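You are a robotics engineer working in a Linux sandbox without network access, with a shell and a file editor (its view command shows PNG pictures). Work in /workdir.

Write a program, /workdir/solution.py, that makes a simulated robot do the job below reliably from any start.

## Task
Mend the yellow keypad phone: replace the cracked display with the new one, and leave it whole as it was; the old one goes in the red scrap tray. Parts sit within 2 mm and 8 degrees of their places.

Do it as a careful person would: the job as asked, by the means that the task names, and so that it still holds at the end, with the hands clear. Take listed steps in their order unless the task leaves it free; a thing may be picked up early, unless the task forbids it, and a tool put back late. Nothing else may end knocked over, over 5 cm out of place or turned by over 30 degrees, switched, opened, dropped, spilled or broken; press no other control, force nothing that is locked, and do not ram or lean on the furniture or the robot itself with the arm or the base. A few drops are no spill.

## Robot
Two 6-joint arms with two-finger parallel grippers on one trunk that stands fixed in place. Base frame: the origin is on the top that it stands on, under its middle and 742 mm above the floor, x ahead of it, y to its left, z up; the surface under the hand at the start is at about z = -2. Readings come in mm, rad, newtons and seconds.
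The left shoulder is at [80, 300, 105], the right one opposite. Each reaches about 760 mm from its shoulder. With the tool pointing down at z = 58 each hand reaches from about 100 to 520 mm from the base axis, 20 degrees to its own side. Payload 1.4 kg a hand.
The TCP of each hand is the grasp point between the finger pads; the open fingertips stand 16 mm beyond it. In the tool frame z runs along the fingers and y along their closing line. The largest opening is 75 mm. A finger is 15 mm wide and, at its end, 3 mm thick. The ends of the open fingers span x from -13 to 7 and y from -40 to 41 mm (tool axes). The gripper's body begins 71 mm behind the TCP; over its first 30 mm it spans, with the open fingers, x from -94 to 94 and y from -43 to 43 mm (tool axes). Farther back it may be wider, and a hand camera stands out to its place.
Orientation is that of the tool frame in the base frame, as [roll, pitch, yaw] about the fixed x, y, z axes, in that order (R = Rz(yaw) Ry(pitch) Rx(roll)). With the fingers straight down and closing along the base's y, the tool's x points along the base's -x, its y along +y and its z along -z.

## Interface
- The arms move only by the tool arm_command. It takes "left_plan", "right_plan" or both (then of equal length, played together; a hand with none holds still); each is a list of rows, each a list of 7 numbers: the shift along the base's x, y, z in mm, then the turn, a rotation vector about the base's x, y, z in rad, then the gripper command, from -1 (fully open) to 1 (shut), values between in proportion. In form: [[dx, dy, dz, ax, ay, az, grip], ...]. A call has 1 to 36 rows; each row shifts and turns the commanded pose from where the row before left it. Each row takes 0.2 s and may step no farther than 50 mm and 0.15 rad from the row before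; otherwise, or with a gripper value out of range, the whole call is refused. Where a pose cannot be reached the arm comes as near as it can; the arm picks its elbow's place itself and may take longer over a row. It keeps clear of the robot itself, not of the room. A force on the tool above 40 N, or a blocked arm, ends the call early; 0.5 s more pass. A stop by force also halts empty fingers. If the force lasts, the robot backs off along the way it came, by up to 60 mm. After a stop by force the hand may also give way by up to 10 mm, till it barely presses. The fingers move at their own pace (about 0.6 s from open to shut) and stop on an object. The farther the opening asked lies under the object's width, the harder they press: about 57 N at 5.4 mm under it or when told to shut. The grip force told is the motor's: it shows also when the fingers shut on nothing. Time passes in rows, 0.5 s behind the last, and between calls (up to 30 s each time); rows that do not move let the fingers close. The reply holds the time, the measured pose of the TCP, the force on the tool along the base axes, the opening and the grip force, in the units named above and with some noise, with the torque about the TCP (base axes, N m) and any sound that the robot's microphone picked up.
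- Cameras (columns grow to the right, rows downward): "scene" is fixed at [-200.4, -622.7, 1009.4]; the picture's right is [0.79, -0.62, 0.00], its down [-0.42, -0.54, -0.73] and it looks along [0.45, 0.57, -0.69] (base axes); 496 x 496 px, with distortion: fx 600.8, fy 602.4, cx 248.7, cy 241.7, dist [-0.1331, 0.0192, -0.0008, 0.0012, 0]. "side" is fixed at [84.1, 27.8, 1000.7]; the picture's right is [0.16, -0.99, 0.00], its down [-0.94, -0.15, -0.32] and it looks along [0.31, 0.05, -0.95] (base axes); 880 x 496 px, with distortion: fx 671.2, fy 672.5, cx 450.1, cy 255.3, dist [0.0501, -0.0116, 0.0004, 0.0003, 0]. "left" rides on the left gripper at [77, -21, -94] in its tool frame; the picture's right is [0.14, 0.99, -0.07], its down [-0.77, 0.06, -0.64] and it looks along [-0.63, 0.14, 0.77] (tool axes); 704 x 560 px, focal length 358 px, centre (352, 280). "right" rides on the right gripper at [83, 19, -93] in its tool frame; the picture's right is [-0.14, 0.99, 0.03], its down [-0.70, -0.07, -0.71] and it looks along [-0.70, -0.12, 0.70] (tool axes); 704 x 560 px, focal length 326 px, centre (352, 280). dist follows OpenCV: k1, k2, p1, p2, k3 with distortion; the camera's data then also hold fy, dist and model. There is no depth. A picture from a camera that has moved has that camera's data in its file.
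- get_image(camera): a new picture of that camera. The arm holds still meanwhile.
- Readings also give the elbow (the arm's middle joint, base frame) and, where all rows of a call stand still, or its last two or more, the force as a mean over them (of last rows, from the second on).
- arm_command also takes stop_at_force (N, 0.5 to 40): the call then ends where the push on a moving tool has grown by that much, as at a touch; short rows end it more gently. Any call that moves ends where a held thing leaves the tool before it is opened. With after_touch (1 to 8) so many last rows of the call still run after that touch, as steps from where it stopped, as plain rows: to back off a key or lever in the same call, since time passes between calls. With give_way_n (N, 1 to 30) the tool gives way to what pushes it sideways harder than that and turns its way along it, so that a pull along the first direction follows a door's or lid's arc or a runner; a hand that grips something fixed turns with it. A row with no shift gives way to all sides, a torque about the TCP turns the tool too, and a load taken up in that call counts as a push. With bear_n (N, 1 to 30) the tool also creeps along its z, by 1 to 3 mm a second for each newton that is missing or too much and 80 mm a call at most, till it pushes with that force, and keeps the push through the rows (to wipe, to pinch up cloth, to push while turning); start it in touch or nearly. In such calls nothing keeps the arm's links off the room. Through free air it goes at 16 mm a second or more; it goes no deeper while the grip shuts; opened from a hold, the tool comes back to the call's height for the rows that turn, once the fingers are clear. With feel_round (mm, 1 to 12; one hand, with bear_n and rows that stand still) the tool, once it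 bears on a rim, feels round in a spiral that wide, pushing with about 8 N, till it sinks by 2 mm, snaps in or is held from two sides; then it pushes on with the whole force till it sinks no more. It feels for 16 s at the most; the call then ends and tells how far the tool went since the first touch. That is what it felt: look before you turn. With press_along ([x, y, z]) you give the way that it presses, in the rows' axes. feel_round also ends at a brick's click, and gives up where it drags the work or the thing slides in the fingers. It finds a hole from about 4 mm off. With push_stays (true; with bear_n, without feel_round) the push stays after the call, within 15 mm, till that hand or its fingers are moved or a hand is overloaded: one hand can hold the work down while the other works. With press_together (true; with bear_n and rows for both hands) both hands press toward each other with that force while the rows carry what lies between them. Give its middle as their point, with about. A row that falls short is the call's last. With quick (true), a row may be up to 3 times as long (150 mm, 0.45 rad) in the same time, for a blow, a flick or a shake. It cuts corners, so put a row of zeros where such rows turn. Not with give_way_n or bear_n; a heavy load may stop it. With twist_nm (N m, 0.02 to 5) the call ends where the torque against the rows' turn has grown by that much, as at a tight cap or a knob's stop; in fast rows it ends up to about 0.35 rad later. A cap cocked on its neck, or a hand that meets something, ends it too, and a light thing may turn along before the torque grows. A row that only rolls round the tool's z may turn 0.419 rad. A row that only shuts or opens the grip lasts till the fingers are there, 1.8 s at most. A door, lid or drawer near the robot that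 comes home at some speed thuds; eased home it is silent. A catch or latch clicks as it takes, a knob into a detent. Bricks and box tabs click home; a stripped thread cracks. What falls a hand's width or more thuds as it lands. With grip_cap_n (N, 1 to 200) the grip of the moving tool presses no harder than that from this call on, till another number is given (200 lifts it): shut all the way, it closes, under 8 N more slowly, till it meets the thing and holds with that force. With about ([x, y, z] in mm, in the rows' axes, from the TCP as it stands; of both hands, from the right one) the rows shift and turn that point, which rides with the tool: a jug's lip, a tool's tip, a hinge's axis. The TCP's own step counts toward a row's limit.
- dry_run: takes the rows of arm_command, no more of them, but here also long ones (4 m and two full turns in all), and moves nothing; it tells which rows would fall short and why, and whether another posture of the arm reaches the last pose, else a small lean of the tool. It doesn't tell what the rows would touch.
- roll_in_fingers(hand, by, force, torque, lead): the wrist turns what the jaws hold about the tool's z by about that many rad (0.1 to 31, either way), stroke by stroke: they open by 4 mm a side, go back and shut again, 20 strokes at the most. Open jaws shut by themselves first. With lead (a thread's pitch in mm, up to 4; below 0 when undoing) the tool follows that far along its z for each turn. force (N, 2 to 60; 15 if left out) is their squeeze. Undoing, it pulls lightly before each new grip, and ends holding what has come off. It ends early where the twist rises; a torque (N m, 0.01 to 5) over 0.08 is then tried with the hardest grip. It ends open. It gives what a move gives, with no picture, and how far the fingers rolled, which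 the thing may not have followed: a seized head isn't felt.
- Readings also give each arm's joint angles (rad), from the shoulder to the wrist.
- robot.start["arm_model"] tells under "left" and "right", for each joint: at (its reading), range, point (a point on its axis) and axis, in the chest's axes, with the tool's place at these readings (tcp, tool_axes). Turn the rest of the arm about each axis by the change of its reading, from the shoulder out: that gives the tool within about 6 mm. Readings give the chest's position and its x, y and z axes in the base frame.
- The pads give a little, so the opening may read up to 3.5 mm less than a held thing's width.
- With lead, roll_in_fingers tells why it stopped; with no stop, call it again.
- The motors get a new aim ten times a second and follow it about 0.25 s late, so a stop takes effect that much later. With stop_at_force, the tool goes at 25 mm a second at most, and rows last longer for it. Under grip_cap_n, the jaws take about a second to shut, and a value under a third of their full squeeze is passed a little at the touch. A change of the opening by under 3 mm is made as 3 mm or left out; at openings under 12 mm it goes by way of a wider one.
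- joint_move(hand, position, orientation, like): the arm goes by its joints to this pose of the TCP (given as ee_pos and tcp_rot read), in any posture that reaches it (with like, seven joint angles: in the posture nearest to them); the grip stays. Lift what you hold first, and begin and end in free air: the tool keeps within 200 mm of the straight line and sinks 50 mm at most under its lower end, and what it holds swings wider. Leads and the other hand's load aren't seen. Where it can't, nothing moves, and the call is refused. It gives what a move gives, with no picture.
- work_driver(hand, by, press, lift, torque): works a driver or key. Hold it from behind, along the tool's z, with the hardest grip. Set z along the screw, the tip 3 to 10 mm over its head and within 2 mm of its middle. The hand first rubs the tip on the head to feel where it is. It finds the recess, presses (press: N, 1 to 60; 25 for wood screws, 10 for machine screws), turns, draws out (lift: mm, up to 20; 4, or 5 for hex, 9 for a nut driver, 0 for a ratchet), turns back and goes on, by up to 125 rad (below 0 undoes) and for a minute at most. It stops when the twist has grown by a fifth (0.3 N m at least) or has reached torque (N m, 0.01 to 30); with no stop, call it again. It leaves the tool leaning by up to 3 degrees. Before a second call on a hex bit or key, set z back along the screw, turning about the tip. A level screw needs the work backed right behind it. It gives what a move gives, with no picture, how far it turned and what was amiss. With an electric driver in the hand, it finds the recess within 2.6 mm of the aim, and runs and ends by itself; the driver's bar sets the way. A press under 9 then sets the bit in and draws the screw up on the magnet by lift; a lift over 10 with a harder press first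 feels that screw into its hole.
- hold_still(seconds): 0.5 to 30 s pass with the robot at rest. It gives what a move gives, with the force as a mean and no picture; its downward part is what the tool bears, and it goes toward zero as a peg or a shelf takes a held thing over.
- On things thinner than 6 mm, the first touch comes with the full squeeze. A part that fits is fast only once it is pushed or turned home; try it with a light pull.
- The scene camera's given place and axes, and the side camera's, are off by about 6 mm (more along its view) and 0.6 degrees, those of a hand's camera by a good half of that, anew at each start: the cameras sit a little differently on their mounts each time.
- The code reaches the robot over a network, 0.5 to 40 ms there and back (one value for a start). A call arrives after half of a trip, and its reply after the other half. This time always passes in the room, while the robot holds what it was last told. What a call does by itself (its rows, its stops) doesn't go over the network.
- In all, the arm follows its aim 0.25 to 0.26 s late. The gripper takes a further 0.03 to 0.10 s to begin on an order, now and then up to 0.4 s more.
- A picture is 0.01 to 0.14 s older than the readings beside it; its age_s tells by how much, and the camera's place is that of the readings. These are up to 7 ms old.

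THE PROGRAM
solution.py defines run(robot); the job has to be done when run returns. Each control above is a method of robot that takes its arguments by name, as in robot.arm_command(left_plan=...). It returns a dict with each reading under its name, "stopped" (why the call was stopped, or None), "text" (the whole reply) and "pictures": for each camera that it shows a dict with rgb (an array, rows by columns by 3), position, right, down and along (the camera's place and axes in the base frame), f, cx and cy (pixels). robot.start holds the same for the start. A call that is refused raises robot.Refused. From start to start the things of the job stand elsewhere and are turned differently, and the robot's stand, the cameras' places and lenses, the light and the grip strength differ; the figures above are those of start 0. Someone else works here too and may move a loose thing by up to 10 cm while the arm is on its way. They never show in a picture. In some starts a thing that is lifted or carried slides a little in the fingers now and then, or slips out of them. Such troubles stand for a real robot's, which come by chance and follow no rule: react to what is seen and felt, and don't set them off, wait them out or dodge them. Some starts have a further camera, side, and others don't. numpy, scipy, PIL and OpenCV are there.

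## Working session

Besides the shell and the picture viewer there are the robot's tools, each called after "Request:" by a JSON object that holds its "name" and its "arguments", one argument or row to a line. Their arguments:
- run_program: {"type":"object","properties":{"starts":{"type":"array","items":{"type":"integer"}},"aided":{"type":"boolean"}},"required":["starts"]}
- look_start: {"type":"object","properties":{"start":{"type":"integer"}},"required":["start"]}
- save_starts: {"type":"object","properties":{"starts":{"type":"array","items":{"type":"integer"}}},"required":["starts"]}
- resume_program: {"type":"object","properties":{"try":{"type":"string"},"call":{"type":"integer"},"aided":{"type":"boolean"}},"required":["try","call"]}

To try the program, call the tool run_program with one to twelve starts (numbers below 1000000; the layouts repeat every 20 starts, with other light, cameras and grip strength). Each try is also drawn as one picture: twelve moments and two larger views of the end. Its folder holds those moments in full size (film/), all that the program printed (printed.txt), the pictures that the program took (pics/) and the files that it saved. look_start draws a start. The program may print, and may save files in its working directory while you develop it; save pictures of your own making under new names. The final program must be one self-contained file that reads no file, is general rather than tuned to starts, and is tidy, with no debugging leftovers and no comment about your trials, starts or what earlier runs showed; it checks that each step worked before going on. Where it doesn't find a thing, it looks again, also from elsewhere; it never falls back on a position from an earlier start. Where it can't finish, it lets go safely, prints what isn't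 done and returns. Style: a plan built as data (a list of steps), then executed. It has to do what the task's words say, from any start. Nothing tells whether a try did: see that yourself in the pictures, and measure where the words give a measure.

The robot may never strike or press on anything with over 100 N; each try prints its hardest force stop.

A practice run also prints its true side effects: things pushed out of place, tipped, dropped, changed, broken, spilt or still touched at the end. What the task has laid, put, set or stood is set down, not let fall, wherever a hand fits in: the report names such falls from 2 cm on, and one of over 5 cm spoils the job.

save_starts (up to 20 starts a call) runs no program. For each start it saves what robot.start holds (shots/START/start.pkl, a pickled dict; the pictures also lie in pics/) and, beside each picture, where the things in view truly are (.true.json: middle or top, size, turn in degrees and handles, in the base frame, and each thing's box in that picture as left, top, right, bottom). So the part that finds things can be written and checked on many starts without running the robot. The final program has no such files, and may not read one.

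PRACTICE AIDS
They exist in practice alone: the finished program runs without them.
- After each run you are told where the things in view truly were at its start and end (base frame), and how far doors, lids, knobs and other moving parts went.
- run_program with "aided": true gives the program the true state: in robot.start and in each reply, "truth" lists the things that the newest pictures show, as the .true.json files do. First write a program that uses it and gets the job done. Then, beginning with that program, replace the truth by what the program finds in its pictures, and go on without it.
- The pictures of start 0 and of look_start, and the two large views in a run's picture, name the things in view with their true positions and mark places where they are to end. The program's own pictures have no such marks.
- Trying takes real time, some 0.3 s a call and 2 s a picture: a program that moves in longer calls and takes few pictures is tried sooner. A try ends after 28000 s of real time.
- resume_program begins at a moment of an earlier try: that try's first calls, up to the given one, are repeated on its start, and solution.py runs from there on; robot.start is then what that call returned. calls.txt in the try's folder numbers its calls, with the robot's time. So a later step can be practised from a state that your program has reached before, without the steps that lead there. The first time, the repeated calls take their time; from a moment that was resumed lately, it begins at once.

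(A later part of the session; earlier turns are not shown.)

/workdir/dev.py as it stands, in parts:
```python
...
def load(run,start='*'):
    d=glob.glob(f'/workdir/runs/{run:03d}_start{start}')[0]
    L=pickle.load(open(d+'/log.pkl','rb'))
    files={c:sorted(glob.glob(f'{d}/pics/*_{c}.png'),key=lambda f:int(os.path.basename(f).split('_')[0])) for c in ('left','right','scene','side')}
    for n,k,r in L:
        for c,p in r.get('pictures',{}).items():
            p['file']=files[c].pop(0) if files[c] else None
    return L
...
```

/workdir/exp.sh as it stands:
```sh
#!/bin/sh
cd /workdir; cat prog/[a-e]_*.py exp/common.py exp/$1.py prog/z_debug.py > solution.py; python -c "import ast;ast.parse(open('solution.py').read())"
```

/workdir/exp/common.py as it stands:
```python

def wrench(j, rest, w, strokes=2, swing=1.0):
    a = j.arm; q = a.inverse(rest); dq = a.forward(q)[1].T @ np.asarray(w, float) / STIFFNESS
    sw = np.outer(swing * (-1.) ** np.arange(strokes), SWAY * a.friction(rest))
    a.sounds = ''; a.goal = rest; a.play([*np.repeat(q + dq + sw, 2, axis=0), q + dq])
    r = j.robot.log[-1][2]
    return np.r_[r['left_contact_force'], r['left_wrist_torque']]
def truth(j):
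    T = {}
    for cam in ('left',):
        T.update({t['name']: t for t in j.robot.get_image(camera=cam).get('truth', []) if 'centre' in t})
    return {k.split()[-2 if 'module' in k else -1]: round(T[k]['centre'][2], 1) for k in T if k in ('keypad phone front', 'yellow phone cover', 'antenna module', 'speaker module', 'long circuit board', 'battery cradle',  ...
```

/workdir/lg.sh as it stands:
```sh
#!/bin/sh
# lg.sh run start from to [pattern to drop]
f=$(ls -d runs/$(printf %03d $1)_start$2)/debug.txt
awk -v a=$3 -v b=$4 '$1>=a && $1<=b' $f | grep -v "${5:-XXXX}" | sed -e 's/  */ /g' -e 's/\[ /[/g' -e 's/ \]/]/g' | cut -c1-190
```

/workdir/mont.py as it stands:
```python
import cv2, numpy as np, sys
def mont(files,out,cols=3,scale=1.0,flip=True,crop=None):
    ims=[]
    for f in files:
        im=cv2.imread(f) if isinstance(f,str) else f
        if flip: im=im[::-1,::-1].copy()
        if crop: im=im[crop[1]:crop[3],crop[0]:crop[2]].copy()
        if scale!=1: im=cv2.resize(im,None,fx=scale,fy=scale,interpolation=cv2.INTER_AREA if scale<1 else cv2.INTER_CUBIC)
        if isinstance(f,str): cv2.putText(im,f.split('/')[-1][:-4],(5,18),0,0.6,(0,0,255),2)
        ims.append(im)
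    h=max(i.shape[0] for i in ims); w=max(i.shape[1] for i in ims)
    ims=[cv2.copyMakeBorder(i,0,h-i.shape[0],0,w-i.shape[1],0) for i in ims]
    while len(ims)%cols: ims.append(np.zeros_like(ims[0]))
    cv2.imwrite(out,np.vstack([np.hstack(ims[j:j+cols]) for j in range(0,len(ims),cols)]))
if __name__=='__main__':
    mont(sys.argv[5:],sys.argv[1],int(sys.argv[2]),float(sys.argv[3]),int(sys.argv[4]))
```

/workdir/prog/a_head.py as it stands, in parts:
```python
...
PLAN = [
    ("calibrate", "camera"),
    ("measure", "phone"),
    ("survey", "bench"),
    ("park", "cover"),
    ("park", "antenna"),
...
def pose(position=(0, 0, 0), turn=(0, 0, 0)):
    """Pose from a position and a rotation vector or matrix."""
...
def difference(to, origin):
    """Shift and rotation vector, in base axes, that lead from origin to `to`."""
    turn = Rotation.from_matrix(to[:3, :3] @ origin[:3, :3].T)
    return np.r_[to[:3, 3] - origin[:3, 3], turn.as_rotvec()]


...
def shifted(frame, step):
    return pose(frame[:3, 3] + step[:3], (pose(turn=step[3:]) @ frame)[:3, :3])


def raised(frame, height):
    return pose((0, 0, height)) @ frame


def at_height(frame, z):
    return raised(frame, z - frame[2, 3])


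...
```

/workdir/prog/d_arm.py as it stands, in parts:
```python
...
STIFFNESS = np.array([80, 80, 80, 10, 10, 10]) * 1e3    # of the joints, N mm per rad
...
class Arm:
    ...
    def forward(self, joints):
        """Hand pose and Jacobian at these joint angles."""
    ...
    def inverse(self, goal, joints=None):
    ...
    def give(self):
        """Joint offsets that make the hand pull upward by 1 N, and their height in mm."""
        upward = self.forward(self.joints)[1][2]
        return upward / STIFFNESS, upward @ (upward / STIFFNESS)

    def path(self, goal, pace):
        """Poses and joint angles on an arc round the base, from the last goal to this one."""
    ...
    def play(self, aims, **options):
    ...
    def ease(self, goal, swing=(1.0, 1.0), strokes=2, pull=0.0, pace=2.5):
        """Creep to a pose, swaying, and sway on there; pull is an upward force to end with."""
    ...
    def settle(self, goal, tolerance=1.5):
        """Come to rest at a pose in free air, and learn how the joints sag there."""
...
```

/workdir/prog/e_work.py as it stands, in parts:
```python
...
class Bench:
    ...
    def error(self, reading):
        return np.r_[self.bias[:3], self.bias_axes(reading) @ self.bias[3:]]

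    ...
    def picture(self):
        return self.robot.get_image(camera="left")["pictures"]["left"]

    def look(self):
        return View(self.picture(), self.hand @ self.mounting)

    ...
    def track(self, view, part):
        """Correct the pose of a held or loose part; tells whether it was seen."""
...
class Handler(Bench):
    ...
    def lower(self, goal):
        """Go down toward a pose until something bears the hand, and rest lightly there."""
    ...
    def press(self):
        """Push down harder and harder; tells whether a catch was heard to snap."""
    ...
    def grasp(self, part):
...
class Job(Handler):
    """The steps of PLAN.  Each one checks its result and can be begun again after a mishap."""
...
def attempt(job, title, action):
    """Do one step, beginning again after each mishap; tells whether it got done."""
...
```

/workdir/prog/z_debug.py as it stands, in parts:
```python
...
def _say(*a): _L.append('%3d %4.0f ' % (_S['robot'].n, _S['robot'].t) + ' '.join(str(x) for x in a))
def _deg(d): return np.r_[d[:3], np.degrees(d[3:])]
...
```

Request:
{"name": "run_program", "arguments": {
  "starts": [4],
  "aided": true
}}

```text
start 4: the program ran to its end; ended at 230 s after 122 calls; force stops 0; side effects: none; picture: runs/031_start4/film.png
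truly, at the start (base frame, mm): new display middle [439.0, 1.0, 6.0], turned -102.0 degrees; keypad phone front middle [339.0, 134.0, 21.0], turned -93.0 degrees; yellow phone cover middle [339.0, 134.0, 25.0], turned -93.0 degrees; red scrap tray top [410.0, 295.0, -4.0], turned -95.0 degrees; red scrap tray middle [410.0, 295.0, 3.0], turned -95.0 degrees; small main board middle [379.0, -316.0, 4.0], turned -93.0 degrees; phone earpiece middle [439.0, -289.0, 4.0], turned -93.0 degrees; large shield middle [382.0, -242.0, 4.0], turned -93.0 degrees; rear camera middle [437.0, -338.0, 5.0], turned -93.0 degrees; front camera middle [441.0, -240.0, 4.0], turned -93.0 degrees; blue parts mat middle [327.0, -261.0, -3.0], turned -93.0 degrees; sim reader middle [318.0, -237.0, 4.0], turned -93.0 degrees; small shield middle [384.0, -189.0, 4.0], turned -93.0 degrees; headphone jack middle [443.0, -194.0, 4.0], turned -93.0 degrees; memory card reader middle [320.0, -188.0, 4.0], turned -93.0 degrees; small phone frame middle [261.0, -313.0, 4.0], turned -93.0 degrees
truly, at the end (base frame, mm): new display middle [439.0, 1.0, 6.0], turned -102.0 degrees; keypad phone front middle [281.0, 244.0, -3.0], turned -93.0 degrees; yellow phone cover middle [281.0, 244.0, 1.0], turned -93.0 degrees; red scrap tray top [410.0, 295.0, -4.0], turned -95.0 degrees; small main board middle [379.0, -316.0, 4.0], turned -93.0 degrees; phone earpiece middle [439.0, -289.0, 4.0], turned -93.0 degrees; large shield middle [382.0, -242.0, 4.0], turned -93.0 degrees; rear camera middle [437.0, -338.0, 5.0], turned -93.0 degrees; front camera middle [441.0, -240.0, 4.0], turned -93.0 degrees; blue parts mat middle [327.0, -261.0, -3.0], turned -93.0 degrees; sim reader middle [318.0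, -237.0, 4.0], turned -93.0 degrees; small shield middle [384.0, -189.0, 4.0], turned -93.0 degrees; headphone jack middle [443.0, -194.0, 4.0], turned -93.0 degrees; grey parts mat middle [337.0, -10.0, -2.0], turned -102.0 degrees; memory card reader middle [320.0, -188.0, 4.0], turned -93.0 degrees; small phone frame middle [261.0, -313.0, 4.0], turned -93.0 degrees
parkantenna: the jig was not recognised
parkantenna: the jig was not recognised
parkantenna: the jig was not recognised
parkantenna: the jig was not recognised
parkantenna: the jig was not recognised
parkantenna: the jig was not recognised
parkantenna: the jig was not recognised
```

```bash
cd /workdir && ./lg.sh 31 4 40 125 | cut -c1-170; python - <<'E'
from dev import *
L=load(31,4); i=0
for n,k,r in L[1:]:
    if n=='note': continue
    i+=1
    if 56<=i<=80 and n=='arm_command': print(i,r['left_ee_pos'],r['left_contact_force'],r['left_opening'],r.get('heard'))
E
```

```text
 40 65 ribs [(0.74, 247.0, 40.0, -11), (0.69, 233.0, -25.0, -11), (0.6, 327.0, 24.0, -11), (0.59, 314.0, -41.0, -11)]
 40 65 spot scrap tray 0.0 
 40 65 spot new display 0.0 [0.0, 0.0, 0.11, 0.11] 
 41 70 travel [263. 4. 88.] 1 [-0.76 -1.41 -0.08 -0.27 0.45 0.06]
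 42 70 ribs [(0.79, 247.0, 39.0, -11), (0.77, 403.0, -60.0, -11), (0.72, 234.0, -26.0, -11), (0.71, 313.0, -42.0, -11), (0.68, 326.0, 23.0, -11)]
 42 70 spot scrap tray 0.0 
 42 70 spot new display 0.98 [0.98, 0.52, 0.51, 0.28, 0.28, 0.31, 0.33] [437.36 -1.1 6.18 0. 0. -11.41]
 43 75 travel [319. 36. 88.] 1 [-0.19 0.27 0.02 -0.21 0.45 -0.]
 44 75 ribs [(0.73, 325.0, 23.0, -11), (0.66, 247.0, 39.0, -14), (0.58, 403.0, -60.0, -11), (0.57, 314.0, -43.0, -11)]
 44 75 spot scrap tray 0.0 
 44 75 == park cover
 44 75 grasp cover
 45 77 grip 59.1 59.4
 46 79 travel [338. 131. 49.] 1 [0.04 -0.35 0.33 -0.15 0.18 -0.07]
 47 81 travel [338. 131. 45.] 1 [-0.24 -0.21 -1.56 -0.02 0.46 -0.07]
 49 89 settle [0.55 -1.04 0.93 -0.09 0.12 0.11] sag [-0.29 -5.58 0.39 -3.32 -1.28 -2.14]
 50 89 see [0.99] hand-part [0.33 -1.37 21.81 -0.1 0.04 0.09]
 51 95 settle [-0.19 -0.03 -0.39 0.07 -0.07 -0.08] sag [-1.07 -5.18 -0.99 -1.99 -2.25 -2.04]
 52 95 see [0.99] hand-part [-0.02 0.18 5.28 0.11 -0.04 -0.06]
 53 96 grip 0 46.9
 54 96 see [1.0] hand-part [-0.02 0.06 5.29 0.06 -0.03 -0.03]
 54 96 lift cover
 61 110 HEARD pop None [-2.4, 2.8, -3.5]
 61 110 unsnap cover 7 [0.8, -1.5, -4.7]
 63 113 see [1.0, 1.0] hold [0.06 0.06 5.33 0.12 -0.06 -0.01] seat [-0.09 -0.1 20.88 -0.25 -0.03 -0.14]
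 63 113 place table [-60. 110.]
 64 120 travel [266. 243. 45.] 1 [-1.36 0.02 -0.35 0.13 -0.18 -0.2]
 65 120 set_down
 66 122 travel [281. 243. 45.] 1 [1.15 0.13 -0.41 0.14 -0.2 -0.15]
 67 123 travel [281. 243. 17.] 1 [-1.89 1.17 -0.89 0.28 0.31 -0.03]
 68 128 settle [0.12 0.7 -1.09 0.03 -0.07 -0.15] sag [-0.04 -5.5 -3.33 1.36 -2.67 0.54]
 70 136 lowered [-0.86 0. 0.21 0.15 0.21 0.08]
 70 136 release
 71 137 grip 59.1 58.7
 73 141 see [1.0] hand-part [-1.32 0.07 21.37 -0.02 0.17 0.25]
 73 141 == park antenna
 73 141 grasp antenna
 74 142 grip 53.0 52.8
 75 144 travel [278. 242. 48.] 1 [0.58 -0.27 2.41 -0.24 -0.27 -0.]
 76 146 travel [294. 132. 48.] 1 [-1.9 -2.17 0.13 -0.27 0.24 0.25]
 77 148 travel [294. 132. 44.] 1 [-3.31 -0.82 -2.06 -0.07 0.63 0.25]
 79 156 settle [0.03 0.38 0.03 -0.1 0.12 0.08] sag [0.08 -1.1 -7.04 1.2 1.16 -1.91]
 80 156 !! MISHAP the jig was not recognised [0.5, 0.5]
 80 156 recover
 82 159 grip 60.8 60.7
 83 161 == park antenna
 83 161 grasp antenna
 84 162 grip 53.0 52.8
 85 164 travel [294. 132. 44.] 1 [-1.3 -0.43 -3.16 0.21 0.62 -0.04]
 86 168 settle [0.05 0.2 0.23 -0.05 0.06 -0.04] sag [0.8 -1.17 -6.51 0.44 1.9 -0.79]
 87 168 !! MISHAP the jig was not recognised [0.5, 0.5]
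 87 168 recover
 89 171 grip 60.8 60.7
 90 174 == park antenna
 90 174 grasp antenna
 91 175 grip 53.0 52.8
 92 176 travel [294. 132. 44.] 1 [-0.83 -0.15 -1.27 0.14 0.34 -0.04]
 93 181 settle [-0.25 -0.29 -0.58 0.01 0.06 -0.04] sag [0.17 -1.97 -7.04 1.21 2.09 -1.02]
 94 181 !! MISHAP the jig was not recognised [0.5, 0.5]
 94 181 recover
 96 184 grip 60.8 60.7
 97 186 == park antenna
 97 186 grasp antenna
 98 187 grip 53.0 52.8
 99 189 travel [294. 132. 44.] 1 [-0.77 1.82 -1.27 0.02 0.11 -0.21]
100 193 settle [0.88 0.14 0.52 0.12 -0.06 -0.04] sag [0.38 -3.23 -4.05 -0.6 0.67 -0.39]
101 193 !! MISHAP the jig was not recognised [0.5, 0.5]
101 193 recover
103 196 grip 60.8 60.7
104 199 == park antenna
104 199 grasp antenna
105 200 grip 53.0 52.8
106 201 travel [294. 132. 44.] 1 [-1.24 -0.42 -1.37 0.26 0.39 0.19]
107 205 settle [0.18 0.17 0.42 -0.11 -0.05 0.19] sag [1.45 -1.92 -4.54 -0.34 1.34 -1.33]
108 205 !! MISHAP the jig was not recognised [0.5, 0.5]
108 205 recover
110 208 grip 60.8 60.7
111 211 == park antenna
111 211 grasp antenna
112 212 grip 53.0 52.8
113 213 travel [294. 132. 44.] 1 [-1.87 -0.45 -2.16 0.15 0.51 -0.1]
114 218 settle [0.08 -1.12 -0.58 -0.11 -0.05 -0.1] sag [0.03 -2.76 -4.82 1.85 2.03 -1.75]
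115 218 !! MISHAP the jig was not recognised [0.5, 0.5]
115 218 recover
117 221 grip 60.8 60.7
118 223 == park antenna
118 223 grasp antenna
119 224 grip 53.0 52.8
120 226 travel [294. 132. 44.] 1 [-0.77 -0.12 -1.56 0.26 0.5 0.25]
121 230 settle [0.85 0.04 -0.48 0.13 0.05 0.08] sag [0.51 -5.62 -2.51 1.27 1.16 -2.06]
122 230 !! MISHAP the jig was not recognised [0.5, 0.5]
56 [339.1, 131.3, 40.5] [1.3, -0.4, -0.2] 46.9 None
57 [338.9, 131.4, 40.7] [1.3, 0.1, 0.1] 46.9 None
58 [338.6, 131.2, 40.7] [0.3, -0.5, -1.2] 46.9 None
59 [338.2, 131.4, 40.9] [0.5, 0.1, -3.7] 46.9 None
60 [338.4, 131.7, 41.0] [0.8, -1.5, -4.7] 46.9 None
61 [338.5, 130.8, 48.9] [-2.4, 2.8, -3.5] 46.9 pop
62 [338.2, 130.7, 61.6] [-0.9, 0.8, -1.6] 46.9 None
64 [265.7, 243.2, 60.0] [-0.2, -0.4, -1.0] 46.9 None
66 [283.1, 242.8, 60.1] [0.4, 0.1, -1.4] 46.9 None
67 [280.2, 243.8, 32.3] [-0.1, -0.3, -0.8] 46.9 None
68 [282.1, 243.4, 26.1] [1.1, -0.7, -1.0] 46.9 None
69 [281.0, 242.4, 15.2] [-0.9, 0.8, 2.5] 46.9 None
70 [281.2, 242.7, 15.4] [0.4, 0.2, 0.0] 46.9 None
71 [281.1, 242.9, 15.3] [-0.1, 0.5, 0.1] 58.7 None
72 [279.6, 243.0, 31.5] [-2.3, -0.1, -2.2] 58.7 None
74 [279.3, 242.5, 31.6] [-2.7, 0.8, -0.7] 52.8 None
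75 [279.8, 242.3, 66.3] [-1.6, 0.6, 0.5] 52.8 None
76 [293.4, 130.1, 64.0] [0.4, -1.3, -0.1] 52.8 None
77 [292.1, 131.4, 57.5] [-1.0, 0.7, -1.5] 52.8 None
78 [293.3, 131.7, 55.4] [-0.1, 0.5, -0.9] 52.8 None
79 [295.3, 132.6, 54.6] [-0.4, 0.0, -0.6] 52.8 None
```

```bash
cd /workdir && grep -n -i -B3 -A3 "pop" runs/027_start4/debug.txt | head -40 | cut -c1-160; grep -n -A22 "def unsnap\|def lift" prog_v1/e_work.py | head -60
```

```text
61- 52   95       grip 0 46.9
62- 53   95     see [0.99] hand-part [ 0.14  0.05  5.77  0.1   0.05 -0.04]
63- 53   95   lift cover
64: 56  102    HEARD pop None [-3.8, 1.9, -2.4]
65- 58  105     see [1.0, 0.99] hold [-0.14  0.05  5.81  0.18  0.11 -0.01] seat [ 2.16 -0.55 20.67 -0.41 -0.39 -0.16]
66- 58  105   place table [-70. 110.]
67- 59  107       travel [339. 130.  50.] 1 [ 1.68 -0.95  1.17 -0.19 -0.28 -0.  ]
--
91- 83  164       grip 0 40.3
92- 84  164     see [0.98] hand-part [-0.91  0.03  2.16  0.06  0.01 -0.01]
93- 84  164   lift antenna
94: 89  175    HEARD pop None [-0.3, 1.0, 0.3]
95- 91  177     see [0.97, 0.99] hold [-0.65  0.08  2.02  0.02 -0.01  0.07] seat [ 0.34  1.13 11.87 -0.02 -0.08 -0.13]
96- 91  177   place table [-120.    0.]
97- 92  178       travel [294. 134.  42.] 1 [ 1.95  0.06  1.5  -0.12 -0.17  0.11]
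--
121-115  231       grip 0 40.3
122-116  231     see [0.97] hand-part [ 0.8   0.07  3.07 -0.16 -0.17  0.06]
123-116  231   lift speaker
124:120  240    HEARD pop None [0.0, -0.4, 1.4]
125-122  242     see [0.99, 0.81] hold [ 0.73 -0.02  3.25 -0.11 -0.07 -0.03] seat [-1.38  0.76 10.57 -0.38  0.02 -0.02]
126-122  242   place table [-170.  -30.]
127-123  244       travel [377. 130.  43.] 1 [-0.47 -0.43 -0.17 -0.12 -0.11 -0.12]
--
151-146  299       grip 0 40.3
152-147  299     see [0.94] hand-part [ 0.23  0.05 -1.69  0.04  0.05 -0.05]
153-147  299   lift board
154:150  306    HEARD pop None [-0.2, -0.4, -0.2]
155-152  309     see [0.99, 0.91] hold [ 0.31  0.03 -1.74 -0.09  0.49 -0.08] seat [ 0.42  0.04 10.43 -0.1  -0.22  0.15]
156-152  309   place rib [-90. -95.]
157-153  310       travel [335. 131.  35.] 1 [ 0.4   0.08 -1.1  -0.06  0.    0.11]
328:    def lift(self, part):
329-        """Pull straight up, harder and harder, until the part comes away."""
330-        start = self.arm.pose
331-        for force in range(0, 31, 3):
332-            self.arm.ease(raised(start, 8), pull=force)
333-            if self.arm.pose[2, 3] > start[2, 3] + 5:
334-                break
335-        else:
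336-            raise Mishap(f"the {part.name} does not come off")
337-        self.arm.ease(self.arm.leaned(raised(start, part.entry + 5)), pace=4)
338-        if not self.feels(part):
339-            raise Mishap(f"the {part.name} slipped")
340-
341-    def release(self):
342-        part = self.held
343-        part.pose, self.held = self.where(part), None
344-        self.arm.grip(self.span(part))
345-        self.rise(part.extent[2] - part.tips + 7)
346-
347-    def set_down(self, spot):
348-        """Lower the held part onto a spot, let go, and see that it lies there."""
349-        part, goal = self.held, spot @ inv(self.hold)
350-        above = self.reading(raised(goal, 14))
```

```bash
cd /workdir && cat dev.py | head -30; python - <<'E'
from dev import *
import re
for d in sorted(glob.glob('runs/*_start*')):
    if not os.path.exists(d+'/log.pkl'): continue
    try: L=pickle.load(open(d+'/log.pkl','rb'))
    except Exception: continue
    H=[];i=0;out=[]
    for e in L[1:]:
        if len(e)!=3 or e[0]=='note': continue
        n,k,r=e; i+=1
        if 'left_contact_force' not in r or n=='get_image': continue
        H.append(r)
        h=str(r.get('heard') or '')
        if 'pop' in h: out.append('%d:%s w%.0f F%s'%(i,h.replace(' ',''),r['left_opening'],[round(-x['left_contact_force'][2]) for x in H[-3:-1]]))
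    if out: print(d[5:],' | '.join(out[:7]))
E
```

```text
import sys,glob,json,os; sys.path[:0]=['/workdir/src','/workdir']
import numpy as np, pickle, cv2
from plot import *
from mont import mont
np.set_printoptions(precision=3,suppress=True,linewidth=200)
def load(run,start='*'):
    d=glob.glob(f'/workdir/runs/{run:03d}_start{start}')[0]
    L=pickle.load(open(d+'/log.pkl','rb'))
    files={c:sorted(glob.glob(f'{d}/pics/*_{c}.png'),key=lambda f:int(os.path.basename(f).split('_')[0])) for c in ('left','right','scene','side')}
    for n,k,r in L:
        for c,p in r.get('pictures',{}).items():
            p['file']=files[c].pop(0) if files[c] else None
    return L
def rgb(p): return cv2.imread(p['file'])[:,:,::-1].copy()
def zoom(im,box,s,gamma=1.0,step=20,flip=False):
    """im rgb; box x0,y0,x1,y1; ticks in picture coordinates"""
    x0,y0,x1,y1=box
    c=cv2.resize(im[y0:y1,x0:x1,::-1],None,fx=s,fy=s,interpolation=cv2.INTER_CUBIC)
    c=(255*(c/255.)**gamma).astype(np.uint8)
    for x in range(-(-x0//step)*step,x1,step):
        cv2.putText(c,str(x),(int((x-x0+.5)*s)-12,12),0,.4,(0,0,255))
        for y in range(-(-y0//step)*step,y1,step):
            cv2.drawMarker(c,(int((x-x0+.5)*s),int((y-y0+.5)*s)),(0,0,255),cv2.MARKER_CROSS,5)
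    for y in range(-(-y0//step)*step,y1,step): cv2.putText(c,str(y),(0,int((y-y0+.5)*s)+4),0,.4,(0,0,255))
    return c
def draw(view,Es,box=None,s=2,gamma=.75):
    if box is None:
        uv=np.vstack([E['uv'] for E in Es]); box=(max(0,int(uv[:,0].min())-15),max(0,int(uv[:,1].min())-15),min(view.w,int(uv[:,0].max())+15),min(view.h,int(uv[:,1].max())+15))
    x0,y0,x1,y1=box
    c=cv2.resize(view.rgb[y0:y1,x0:x1,::-1],None,fx=s,fy=s,interpolation=cv2.INTER_CUBIC); c=(255*(c/255.)**gamma).astype(np.uint8)
008_start0 27:pop w46 F[8, 12]
013_start0 21:pop w40 F[8, 13] | 55:pop w40 F[10, 14]
014_start0 23:pop w40 F[14, 16]
015_start0 23:pop w40 F[10, 16]
022_start0 9:pop w40 F[0, 0]
026_start0 58:pop w46 F[0, 3] | 84:pop w40 F[5, 5] | 115:pop w40 F[3, 6] | 143:pop w40 F[0, 2]
026_start1 53:pop w44 F[-1, 0] | 84:pop,pop w38 F[9, 11] | 109:pop w38 F[1, 0] | 134:pop w38 F[0, 5]
027_start10 53:pop w50 F[0, 4] | 81:pop w43 F[6, 7] | 110:pop w43 F[0, 1] | 138:pop w43 F[4, 4]
027_start2 56:pop w46 F[0, 1] | 85:pop w39 F[2, 4] | 112:pop w39 F[0, 0] | 142:pop w39 F[7, 9]
027_start3 57:pop w47 F[1, 0] | 86:pop w41 F[0, 0] | 117:pop w41 F[0, 1] | 143:pop w41 F[0, 6]
027_start4 56:pop w47 F[2, 4] | 89:pop w40 F[9, 11] | 120:pop w40 F[3, 7] | 150:pop w40 F[0, 4]
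027_start6 52:pop w49 F[0, 0]
027_start7 54:pop w50 F[1, 3] | 80:pop w43 F[0, 4] | 106:pop w43 F[-1, 0] | 132:pop w43 F[1, -1]
027_start8 52:pop w43 F[1, 0] | 76:pop w37 F[1, -1] | 104:pop w37 F[1, 1] | 131:pop w37 F[0, 8]
027_start9 54:pop w48 F[0, 0]
028_start1 44:pop w44 F[0, 0] | 160:pop w44 F[8, 8]
028_start9 47:pop w47 F[5, 6]
031_start4 61:pop w47 F[4, 5]
```

```bash
cd /workdir && python - <<'E'
import json,glob
seen=set()
for f in glob.glob('shots/4/pics/*.true.json'):
    j=json.load(open(f)); j=j if isinstance(j,list) else j['things']
    for t in j:
        if t['name'] in seen: continue
        seen.add(t['name'])
        if any(w in t['name'] for w in ('keypad','yellow','jig','hold')): print(t)
print(seen)
E
cat exp/e2.py | head -40; ls exp
```

```text
{'name': 'keypad phone front', 'centre': [339.0, 134.0, 21.0], 'size': [47.0, 111.0, 9.0], 'yaw': -93.0, 'tilt': 0, 'foot_top_z': [16.0, 26.0]}
{'name': 'yellow phone cover', 'centre': [339.0, 134.0, 25.0], 'size': [47.0, 111.0, 14.0], 'yaw': -93.0, 'tilt': 0, 'foot_top_z': [18.0, 33.0], 'box': [388, 245, 458, 317]}
{'small phone frame', 'phone earpiece', 'large shield', 'sim reader', 'rear camera', 'yellow phone cover', 'new display', 'small shield', 'small main board', 'red scrap tray', 'front camera', 'blue parts mat', 'memory card reader', 'headphone jack', 'keypad phone front'}
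def run(robot):
    a = Arm(robot); out = {}
    for name, r in (('far', 425), ('mid', 300)):
        g = pose((60 + r * np.cos(-.5), 300 + r * np.sin(-.5), 75))
        a.travel(pose((280, 200, 110))); a.travel(g); a.settle(g); a.settle(g); q = a.inverse(g); fr = a.friction(g); print(name, q)
        def rep(tag, aims, n=10):
            E = []
            for _ in range(n):
                a.play(aims); E.append(np.r_[(a.joints - q) * 1000, difference(a.pose, g)[:3]])
            E = np.array(E); out[name, tag] = E; print(' ', tag, E.mean(0).round(1), E.std(0).round(1))
        S = SWAY * fr
        def sway(amps, hold): return [q + s * S for s in np.repeat(amps, hold)] + [q]
        rep('still', [q], 6)
        rep('decay', sway(np.linspace(1.2, .75, 8) * (-1) ** np.arange(8), 2))
        rep('1.2x2', sway([-1.2, 1.2], 2))
        rep('1.5x2', sway([-1.5, 1.5], 2))
        rep('1.5x4', sway([-1.5, 1.5], 4))
        rep('1.5x1', sway([-1.5, 1.5], 1))
        rep('3x2', sway([-3, 3], 2))
        rep('ramp', sway([-3, -3, -3, 0, 1, 2, 3], 1))
        a.play([q - 3 * S] * 2); rep('edge', [q + 2 * S], 12); print(out[name, 'edge'][:, 2].round())
    _pickle.dump(out, open('out.pkl', 'wb'))
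common.py
e1.py
e2.py
e3.py
```

```bash
cd /workdir && cat > exp/e4.py <<'E'
def run(robot):
    j = Job(robot); a = j.arm
    for verb, name in PLAN[:2]:
        if not attempt(j, verb + name, lambda: getattr(j, verb)(j.parts.get(name))): return
    c = j.parts['cover']; T0 = truth(j); j.grasp(c); rest = a.pose; out = []
    for style in 'sway old sway plain step old plain step sway'.split():
        a.sounds = ''; a.goal = rest; F = []
        for i in range(1, 31):
            if style == 'sway': a.ease(rest, pull=i)
            if style == 'old': a.ease(raised(rest, 8), pull=3 * i - 3)
            if style == 'plain': a.ease(rest, swing=(0, 0), pull=0) if 0 else a.play([a.inverse(rest) + 1.5 * i * a.give()[0]] * 3)
            if style == 'step': a.play([a.inverse(rest) + (14 + 6 * i) * a.give()[0]] * 2)
            F.append(-j.robot.log[-1][2]['left_contact_force'][2])
            if 'pop' in a.sounds or a.pose[2, 3] > rest[2, 3] + 5: break
        s = a.sounds; a.goal = at_height(rest, a.pose[2, 3]); a.settle(raised(rest, 17)); T = truth(j)
        up = {k: T[k] - T0[k] for k in T if k in T0}
        try:
            j.track(j.look(), c); j.lower(shifted(rest, j.error(rest))); z = a.pose[2, 3] - rest[2, 3]; a.sounds = ''; n = j.robot.n; j.press()
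        except Mishap as e: print(e); break
        _say('CYCLE', style, i, F[-3:-1], s, up, 'rest', round(z, 1), 'press', j.robot.n - n, a.sounds, round(a.pose[2, 3] - rest[2, 3], 1))
        if 'snap' not in a.sounds: break
E
./exp.sh e4
```

```text
(no output)
```

Request:
{"name": "run_program", "arguments": {
  "starts": [4,9,6],
  "aided": true
}}

```text
start 4: the program ran to its end; ended at 424 s after 210 calls; force stops 0; side effects: kp cover is still touched; picture: runs/032_start4/film.png
truly, at the start (base frame, mm): new display middle [439.0, 1.0, 6.0], turned -102.0 degrees; keypad phone front middle [339.0, 134.0, 21.0], turned -93.0 degrees; yellow phone cover middle [339.0, 134.0, 25.0], turned -93.0 degrees; red scrap tray top [410.0, 295.0, -4.0], turned -95.0 degrees; red scrap tray middle [410.0, 295.0, 3.0], turned -95.0 degrees; small main board middle [379.0, -316.0, 4.0], turned -93.0 degrees; phone earpiece middle [439.0, -289.0, 4.0], turned -93.0 degrees; large shield middle [382.0, -242.0, 4.0], turned -93.0 degrees; rear camera middle [437.0, -338.0, 5.0], turned -93.0 degrees; front camera middle [441.0, -240.0, 4.0], turned -93.0 degrees; blue parts mat middle [327.0, -261.0, -3.0], turned -93.0 degrees; sim reader middle [318.0, -237.0, 4.0], turned -93.0 degrees; small shield middle [384.0, -189.0, 4.0], turned -93.0 degrees; headphone jack middle [443.0, -194.0, 4.0], turned -93.0 degrees; memory card reader middle [320.0, -188.0, 4.0], turned -93.0 degrees; small phone frame middle [261.0, -313.0, 4.0], turned -93.0 degrees
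truly, at the end (base frame, mm): new display middle [439.0, 1.0, 6.0], turned -102.0 degrees; keypad phone front middle [339.0, 134.0, 21.0], turned -92.0 degrees; yellow phone cover middle [339.0, 134.0, 25.0], turned -92.0 degrees; red scrap tray top [410.0, 295.0, -4.0], turned -95.0 degrees; small main board middle [379.0, -316.0, 4.0], turned -93.0 degrees; phone earpiece middle [439.0, -289.0, 4.0], turned -93.0 degrees; large shield middle [382.0, -242.0, 4.0], turned -93.0 degrees; rear camera middle [437.0, -338.0, 5.0], turned -93.0 degrees; front camera middle [441.0, -240.0, 4.0], turned -93.0 degrees; grey parts mat middle [337.0, -10.0, -2.0], turned -102.0 degrees; blue parts mat middle [327.0, -261.0, -3.0], turned -93.0 degrees; sim reader middle [318.0, -237.0, 4.0], turned -93.0 degrees; small shield middle [384.0, -189.0, 4.0], turned -93.0 degrees; headphone jack middle [443.0, -194.0, 4.0], turned -93.0 degrees; memory card reader middle [320.0, -188.0, 4.0], turned -93.0 degrees; red scrap tray middle [410.0, 295.0, 3.0], turned -95.0 degrees

start 9: the program ran to its end; ended at 419 s after 223 calls; force stops 0; side effects: kp cover is still touched; picture: runs/032_start9/film.png
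truly, at the start (base frame, mm): new display middle [341.0, 113.0, 10.0], turned -79.0 degrees; yellow phone cover middle [227.0, 232.0, 31.0], turned -76.0 degrees; red scrap tray top [275.0, 414.0, 1.0], turned -74.0 degrees; leaflet middle [503.0, 254.0, 123.0], turned -78.0 degrees; small main board middle [393.0, -188.0, 10.0], turned -76.0 degrees; rear camera middle [451.0, -193.0, 11.0], turned -76.0 degrees; small phone frame middle [285.0, -218.0, 10.0], turned -76.0 degrees; phone earpiece middle [439.0, -146.0, 10.0], turned -76.0 degrees; blue parts mat middle [330.0, -149.0, 3.0], turned -76.0 degrees; large shield middle [374.0, -116.0, 10.0], turned -76.0 degrees; sim reader middle [315.0, -129.0, 10.0], turned -76.0 degrees; front camera middle [427.0, -98.0, 10.0], turned -76.0 degrees; vibration motor middle [266.0, -142.0, 10.0], turned -76.0 degrees; grey parts mat middle [254.0, 66.0, 3.0], turned -79.0 degrees; leaflet middle [649.0, -288.0, 123.0], turned -75.0 degrees; red scrap tray middle [275.0, 414.0, 8.0], turned -74.0 degrees
truly, at the end (base frame, mm): new display middle [341.0, 113.0, 10.0], turned -79.0 degrees; long circuit board middle [227.0, 232.0, 29.0], turned -76.0 degrees; keypad phone front middle [227.0, 232.0, 27.0], turned -76.0 degrees; yellow phone cover middle [227.0, 232.0, 31.0], turned -76.0 degrees; red scrap tray top [275.0, 414.0, 1.0], turned -74.0 degrees; small main board middle [393.0, -188.0, 10.0], turned -76.0 degrees; rear camera middle [451.0, -193.0, 11.0], turned -76.0 degrees; grey parts mat middle [254.0, 66.0, 3.0], turned -79.0 degrees; small phone frame middle [285.0, -218.0, 10.0], turned -76.0 degrees; phone earpiece middle [439.0, -146.0, 10.0], turned -76.0 degrees; red scrap tray middle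 [275.0, 414.0, 8.0], turned -74.0 degrees; blue parts mat middle [330.0, -149.0, 3.0], turned -76.0 degrees; large shield middle [374.0, -116.0, 10.0], turned -76.0 degrees; sim reader middle [315.0, -129.0, 10.0], turned -76.0 degrees; front camera middle [427.0, -98.0, 10.0], turned -76.0 degrees; vibration motor middle [266.0, -142.0, 10.0], turned -76.0 degrees

start 6: the program ran to its end; ended at 405 s after 212 calls; force stops 0; side effects: kp cover is still touched; picture: runs/032_start6/film.png
truly, at the start (base frame, mm): new display middle [341.0, 32.0, 9.0], turned -82.0 degrees; keypad phone front middle [228.0, 170.0, 25.0], turned -76.0 degrees; yellow phone cover middle [228.0, 170.0, 30.0], turned -76.0 degrees; red scrap tray top [297.0, 329.0, -1.0], turned -81.0 degrees; red scrap tray middle [297.0, 329.0, 5.0], turned -81.0 degrees; small main board middle [390.0, -250.0, 8.0], turned -76.0 degrees; rear camera middle [451.0, -254.0, 9.0], turned -76.0 degrees; phone earpiece middle [440.0, -208.0, 8.0], turned -76.0 degrees; large shield middle [373.0, -181.0, 8.0], turned -76.0 degrees; blue parts mat middle [326.0, -213.0, 1.0], turned -76.0 degrees; small phone frame middle [277.0, -279.0, 9.0], turned -76.0 degrees; leaflet middle [477.0, 281.0, 123.0], turned -79.0 degrees; front camera middle [429.0, -163.0, 9.0], turned -76.0 degrees; sim reader middle [311.0, -193.0, 8.0], turned -76.0 degrees; vibration motor middle [259.0, -206.0, 8.0], turned -76.0 degrees; small shield middle [361.0, -131.0, 8.0], turned -76.0 degrees
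truly, at the end (base frame, mm): new display middle [341.0, 32.0, 9.0], turned -82.0 degrees; keypad phone front middle [228.0, 170.0, 25.0], turned -76.0 degrees; yellow phone cover middle [228.0, 170.0, 30.0], turned -77.0 degrees; red scrap tray top [297.0, 329.0, -1.0], turned -81.0 degrees; small main board middle [390.0, -250.0, 8.0], turned -76.0 degrees; rear camera middle [451.0, -254.0, 9.0], turned -76.0 degrees; phone earpiece middle [440.0, -208.0, 8.0], turned -76.0 degrees; large shield middle [373.0, -181.0, 8.0], turned -76.0 degrees; blue parts mat middle [326.0, -213.0, 1.0], turned -76.0 degrees; small phone frame middle [277.0, -279.0, 9.0], turned -76.0 degrees; front camera middle [429.0, -163.0, 9.0], turned -76.0 degrees; sim reader middle [311.0, -193.0, 8.0], turned -76.0 degrees; red scrap tray middle [297.0, 329.0, 5.0], turned -81.0 degrees; grey parts mat middle [247.0, -13.0, 1.0], turned -82.0 degrees; vibration motor middle [259.0, -206.0, 8.0], turned -76.0 degrees; small shield middle [361.0, -131.0, 8.0], turned -76.0 degrees
```

```bash
cd /workdir && grep CYCLE runs/032_*/debug.txt | cut -c10-
```

```text
start4/debug.txt: 61  103 CYCLE sway 11 [4.8, 8.2] pop {'front': 0.0, 'cover': 16.0} rest 1.0 press 5 snap -0.5
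start4/debug.txt: 77  142 CYCLE old 6 [14.0, 16.8] pop {'front': 0.0, 'cover': 18.0} rest 1.1 press 5 snap -0.4
start4/debug.txt:103  197 CYCLE sway 16 [14.6, 15.2] pop {'front': 16.0, 'cover': 16.0} rest 1.0 press 5 snap -0.4
start4/debug.txt:117  226 CYCLE plain 5 [6.6, 8.4] pop {'front': 0.0, 'cover': 19.0} rest 0.9 press 4 snap -0.5
start4/debug.txt:129  254 CYCLE step 2 [16.6] pop {'front': 0.0, 'cover': 19.0} rest 0.8 press 4 snap -0.6
start4/debug.txt:145  293 CYCLE old 6 [14.3, 17.3] pop {'front': 0.0, 'cover': 18.0} rest 0.8 press 5 snap -0.7
start4/debug.txt:178  351 CYCLE plain 21 [21.5, 24.0] pop {'front': 0.0, 'cover': 18.0} rest 0.6 press 5 snap -1.1
start4/debug.txt:192  384 CYCLE step 3 [19.5, 22.4] pop {'front': 0.0, 'cover': 18.0} rest 0.7 press 5 snap -0.9
start4/debug.txt:210  424 CYCLE sway 8 [7.6, 7.4] pop {'front': 17.0, 'cover': 18.0} rest 0.5 press 5 snap -0.9
start6/debug.txt: 59   99 CYCLE sway 6 [2.1, 3.5] pop {'front': 0.0, 'cover': 17.0} rest 1.1 press 4 snap -0.1
start6/debug.txt: 71  129 CYCLE old 1 [] pop {'front': 17.0, 'cover': 16.0} rest 1.2 press 6 snap -0.4
start6/debug.txt: 88  167 CYCLE sway 6 [3.8, 5.5] pop {'front': 17.0, 'cover': 16.0} rest 1.1 press 6 snap -0.6
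start6/debug.txt:118  215 CYCLE plain 21 [22.6, 22.0] pop {'front': 0.0, 'cover': 17.0} rest 1.0 press 4 snap -0.6
start6/debug.txt:130  241 CYCLE step 3 [14.1, 19.1] pop, pop, pop {'front': 2.0, 'cover': 18.0} rest 2.3 press 4 snap 1.0
start6/debug.txt:142  271 CYCLE old 1 []  {'front': 17.0, 'cover': 17.0} rest 0.9 press 6 snap -0.9
start6/debug.txt:172  318 CYCLE plain 21 [21.6, 23.2] pop {'front': 0.0, 'cover': 17.0} rest 0.7 press 4 snap -1.0
start6/debug.txt:184  346 CYCLE step 3 [14.4, 19.0] pop {'front': 0.0, 'cover': 17.0} rest 0.1 press 4 snap -1.0
start6/debug.txt:212  405 CYCLE sway 18 [15.8, 17.2] pop {'front': 0.0, 'cover': 18.0} rest 5.5 press 5 snap -1.5
start9/debug.txt: 60  100 CYCLE sway 10 [5.8, 6.3] pop {'front': 0.0, 'cover': 17.0} rest 1.1 press 4 snap -0.3
start9/debug.txt: 75  134 CYCLE old 5 [12.0, 14.2] pop {'front': 15.0, 'cover': 16.0} rest 1.0 press 5 snap -0.0
start9/debug.txt: 99  184 CYCLE sway 15 [10.6, 13.5] pop {'front': 0.0, 'cover': 18.0} rest 1.0 press 4 snap -0.2
start9/debug.txt:128  230 CYCLE plain 20 [21.2, 23.5] pop {'front': 0.0, 'cover': 18.0} rest 0.9 press 4 snap -0.2
start9/debug.txt:141  257 CYCLE step 3 [14.5, 19.1] pop {'front': 0.0, 'cover': 18.0} rest 1.0 press 5 snap -0.2
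start9/debug.txt:154  288 CYCLE old 2 [5.2] pop {'front': 16.0, 'cover': 16.0} rest 1.1 press 6 snap -0.1
start9/debug.txt:182  333 CYCLE plain 19 [21.1, 22.2] pop {'front': 0.0, 'cover': 18.0} rest 1.0 press 4 snap -0.4
start9/debug.txt:194  359 CYCLE step 3 [15.1, 20.7] pop, pop {'front': 0.0, 'cover': 18.0} rest 0.8 press 4 snap -0.4
start9/debug.txt:223  419 CYCLE sway 20 [16.6, 17.0] pop {'front': 0.0, 'cover': 17.0} rest 0.7 press 4 snap -0.5
```

```bash
cd /workdir && cat > exp/e4.py <<'E'
def run(robot):
    j = Job(robot); a = j.arm
    for verb, name in PLAN[:2]:
        if not attempt(j, verb + name, lambda: getattr(j, verb)(j.parts.get(name))): return
    c = j.parts['cover']; T0 = truth(j); I = np.diag([1.5, 1.5, 1.5, 80, 80, 80])
    for style in [None] * 6 + [(k, s) for k in (4, 3, 5, 0, 1) for s in (1, -1)]:
        c.seated, j.held = True, None
        j.grasp(c); rest = a.pose; a.sounds = ''; a.goal = rest; F = []; q = a.inverse(rest); J = a.forward(q)[1]
        for i in range(1, 41):
            w = I[2] * i if not style or i <= 9 else I[2] * (9 + max(0, i - 22)) + I[style[0]] * style[1] * min(i - 9, 13)
            a.play([q + J.T @ w / STIFFNESS] * 2); r = j.robot.log[-1][2]
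            F.append((r['left_contact_force'], r['left_wrist_torque']))
            if 'pop' in a.sounds: break
        s = a.sounds; jump = _deg(difference(a.pose, rest)); a.goal = at_height(rest, a.pose[2, 3]); a.settle(raised(rest, 17)); T = truth(j)
        up = {k: T[k] - T0[k] for k in T if k in T0}
        try:
            j.track(j.look(), c); j.lower(shifted(rest, j.error(rest))); z = a.pose[2, 3] - rest[2, 3]; a.sounds = ''; n = j.robot.n; j.press(); s2 = a.sounds
            if s.count('pop') > 1: a.sounds = ''; j.press(); s2 += '/' + a.sounds
        except Mishap as e: print(e); break
        _say('CYCLE', style, i, F[-2:-1], s, up, np.round(jump), 'press', j.robot.n - n, s2)
        if 'snap' not in s2: break
E
./exp.sh e4
```

```text
(no output)
```

Request:
{"name": "run_program", "arguments": {
  "starts": [4,9,6],
  "aided": true
}}

```text
start 4: the program ran to its end; ended at 903 s after 576 calls; force stops 0; side effects: kp cover is still touched; picture: runs/033_start4/film.png
truly, at the start (base frame, mm): new display middle [439.0, 1.0, 6.0], turned -102.0 degrees; keypad phone front middle [339.0, 134.0, 21.0], turned -93.0 degrees; yellow phone cover middle [339.0, 134.0, 25.0], turned -93.0 degrees; red scrap tray top [410.0, 295.0, -4.0], turned -95.0 degrees; red scrap tray middle [410.0, 295.0, 3.0], turned -95.0 degrees; small main board middle [379.0, -316.0, 4.0], turned -93.0 degrees; phone earpiece middle [439.0, -289.0, 4.0], turned -93.0 degrees; large shield middle [382.0, -242.0, 4.0], turned -93.0 degrees; rear camera middle [437.0, -338.0, 5.0], turned -93.0 degrees; front camera middle [441.0, -240.0, 4.0], turned -93.0 degrees; blue parts mat middle [327.0, -261.0, -3.0], turned -93.0 degrees; sim reader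 middle [318.0, -237.0, 4.0], turned -93.0 degrees; small shield middle [384.0, -189.0, 4.0], turned -93.0 degrees; headphone jack middle [443.0, -194.0, 4.0], turned -93.0 degrees; memory card reader middle [320.0, -188.0, 4.0], turned -93.0 degrees; small phone frame middle [261.0, -313.0, 4.0], turned -93.0 degrees
truly, at the end (base frame, mm): new display middle [439.0, 1.0, 6.0], turned -102.0 degrees; keypad phone front middle [340.0, 134.0, 23.0], turned -93.0 degrees; yellow phone cover middle [332.0, 135.0, 32.0], turned -93.0 degrees; red scrap tray top [410.0, 295.0, -4.0], turned -95.0 degrees; small main board middle [379.0, -316.0, 4.0], turned -93.0 degrees; phone earpiece middle [439.0, -289.0, 4.0], turned -93.0 degrees; large shield middle [382.0, -242.0, 4.0], turned -93.0 degrees; rear camera middle [437.0, -338.0, 5.0], turned -93.0 degrees; front camera middle [441.0, -240.0, 4.0], turned -93.0 degrees; blue parts mat middle [327.0, -261.0, -3.0], turned -93.0 degrees; sim reader middle [318.0, -237.0, 4.0], turned -93.0 degrees; grey parts mat middle [337.0, -10.0, -2.0], turned -102.0 degrees; small shield middle [384.0, -189.0, 4.0], turned -93.0 degrees; headphone jack middle [443.0, -194.0, 4.0], turned -93.0 degrees; memory card reader middle [320.0, -188.0, 4.0], turned -93.0 degrees; small phone frame middle [261.0, -313.0, 4.0], turned -93.0 degrees

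start 9: the program ran to its end; ended at 958 s after 648 calls; force stops 0; side effects: kp cover is still touched; picture: runs/033_start9/film.png
truly, at the start (base frame, mm): new display middle [341.0, 113.0, 10.0], turned -79.0 degrees; yellow phone cover middle [227.0, 232.0, 31.0], turned -76.0 degrees; red scrap tray top [275.0, 414.0, 1.0], turned -74.0 degrees; leaflet middle [503.0, 254.0, 123.0], turned -78.0 degrees; small main board middle [393.0, -188.0, 10.0], turned -76.0 degrees; rear camera middle [451.0, -193.0, 11.0], turned -76.0 degrees; small phone frame middle [285.0, -218.0, 10.0], turned -76.0 degrees; phone earpiece middle [439.0, -146.0, 10.0], turned -76.0 degrees; blue parts mat middle [330.0, -149.0, 3.0], turned -76.0 degrees; large shield middle [374.0, -116.0, 10.0], turned -76.0 degrees; sim reader middle [315.0, -129.0, 10.0], turned -76.0 degrees; front camera middle [427.0, -98.0, 10.0], turned -76.0 degrees; vibration motor middle [266.0, -142.0, 10.0], turned -76.0 degrees; grey parts mat middle [254.0, 66.0, 3.0], turned -79.0 degrees; leaflet middle [649.0, -288.0, 123.0], turned -75.0 degrees; red scrap tray middle [275.0, 414.0, 8.0], turned -74.0 degrees
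truly, at the end (base frame, mm): new display middle [341.0, 113.0, 10.0], turned -79.0 degrees; long circuit board middle [227.0, 232.0, 29.0], turned -76.0 degrees; keypad phone front middle [227.0, 232.0, 27.0], turned -76.0 degrees; speaker module middle [232.0, 261.0, 27.0], turned -35.0 degrees; yellow phone cover middle [230.0, 235.0, 40.0], turned -75.0 degrees; red scrap tray top [275.0, 414.0, 1.0], turned -74.0 degrees; small main board middle [393.0, -188.0, 10.0], turned -76.0 degrees; rear camera middle [451.0, -193.0, 11.0], turned -76.0 degrees; small phone frame middle [285.0, -218.0, 10.0], turned -76.0 degrees; grey parts mat middle [254.0, 66.0, 3.0], turned -79.0 degrees; phone earpiece middle [439.0, -146.0, 10.0], turned -76.0 degrees; red scrap tray middle [275.0, 414.0, 8.0], turned -74.0 degrees; blue parts mat middle [330.0, -149.0, 3.0], turned -76.0 degrees; large shield middle [374.0, -116.0, 10.0], turned -76.0 degrees; sim reader middle [315.0, -129.0, 10.0], turned -76.0 degrees; front camera middle [427.0, -98.0, 10.0], turned -76.0 degrees

start 6: the program ran to its end; ended at 856 s after 571 calls; force stops 0; side effects: kp cover is still touched; picture: runs/033_start6/film.png
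truly, at the start (base frame, mm): new display middle [341.0, 32.0, 9.0], turned -82.0 degrees; keypad phone front middle [228.0, 170.0, 25.0], turned -76.0 degrees; yellow phone cover middle [228.0, 170.0, 30.0], turned -76.0 degrees; red scrap tray top [297.0, 329.0, -1.0], turned -81.0 degrees; red scrap tray middle [297.0, 329.0, 5.0], turned -81.0 degrees; small main board middle [390.0, -250.0, 8.0], turned -76.0 degrees; rear camera middle [451.0, -254.0, 9.0], turned -76.0 degrees; phone earpiece middle [440.0, -208.0, 8.0], turned -76.0 degrees; large shield middle [373.0, -181.0, 8.0], turned -76.0 degrees; blue parts mat middle [326.0, -213.0, 1.0], turned -76.0 degrees; small phone frame middle [277.0, -279.0, 9.0], turned -76.0 degrees; leaflet middle [477.0, 281.0, 123.0], turned -79.0 degrees; front camera middle [429.0, -163.0, 9.0], turned -76.0 degrees; sim reader middle [311.0, -193.0, 8.0], turned -76.0 degrees; vibration motor middle [259.0, -206.0, 8.0], turned -76.0 degrees; small shield middle [361.0, -131.0, 8.0], turned -76.0 degrees
truly, at the end (base frame, mm): new display middle [341.0, 32.0, 9.0], turned -82.0 degrees; long circuit board middle [349.0, 121.0, 2.0], turned -63.0 degrees; blue phone battery middle [346.0, 119.0, 7.0], turned -63.0 degrees; keypad phone front middle [349.0, 121.0, 0.0], turned -63.0 degrees; speaker module middle [387.0, 140.0, 6.0], turned -63.0 degrees; antenna module middle [308.0, 100.0, 6.0], turned -63.0 degrees; battery cradle middle [346.0, 119.0, 5.0], turned -63.0 degrees; yellow phone cover middle [228.0, 170.0, 28.0], turned -77.0 degrees; red scrap tray top [297.0, 329.0, -1.0], turned -81.0 degrees; small main board middle [390.0, -250.0, 8.0], turned -76.0 degrees; rear camera middle [451.0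, -254.0, 9.0], turned -76.0 degrees; phone earpiece middle [440.0, -208.0, 8.0], turned -76.0 degrees; large shield middle [373.0, -181.0, 8.0], turned -76.0 degrees; blue parts mat middle [326.0, -213.0, 1.0], turned -76.0 degrees; small phone frame middle [277.0, -279.0, 9.0], turned -76.0 degrees; front camera middle [429.0, -163.0, 9.0], turned -76.0 degrees
```

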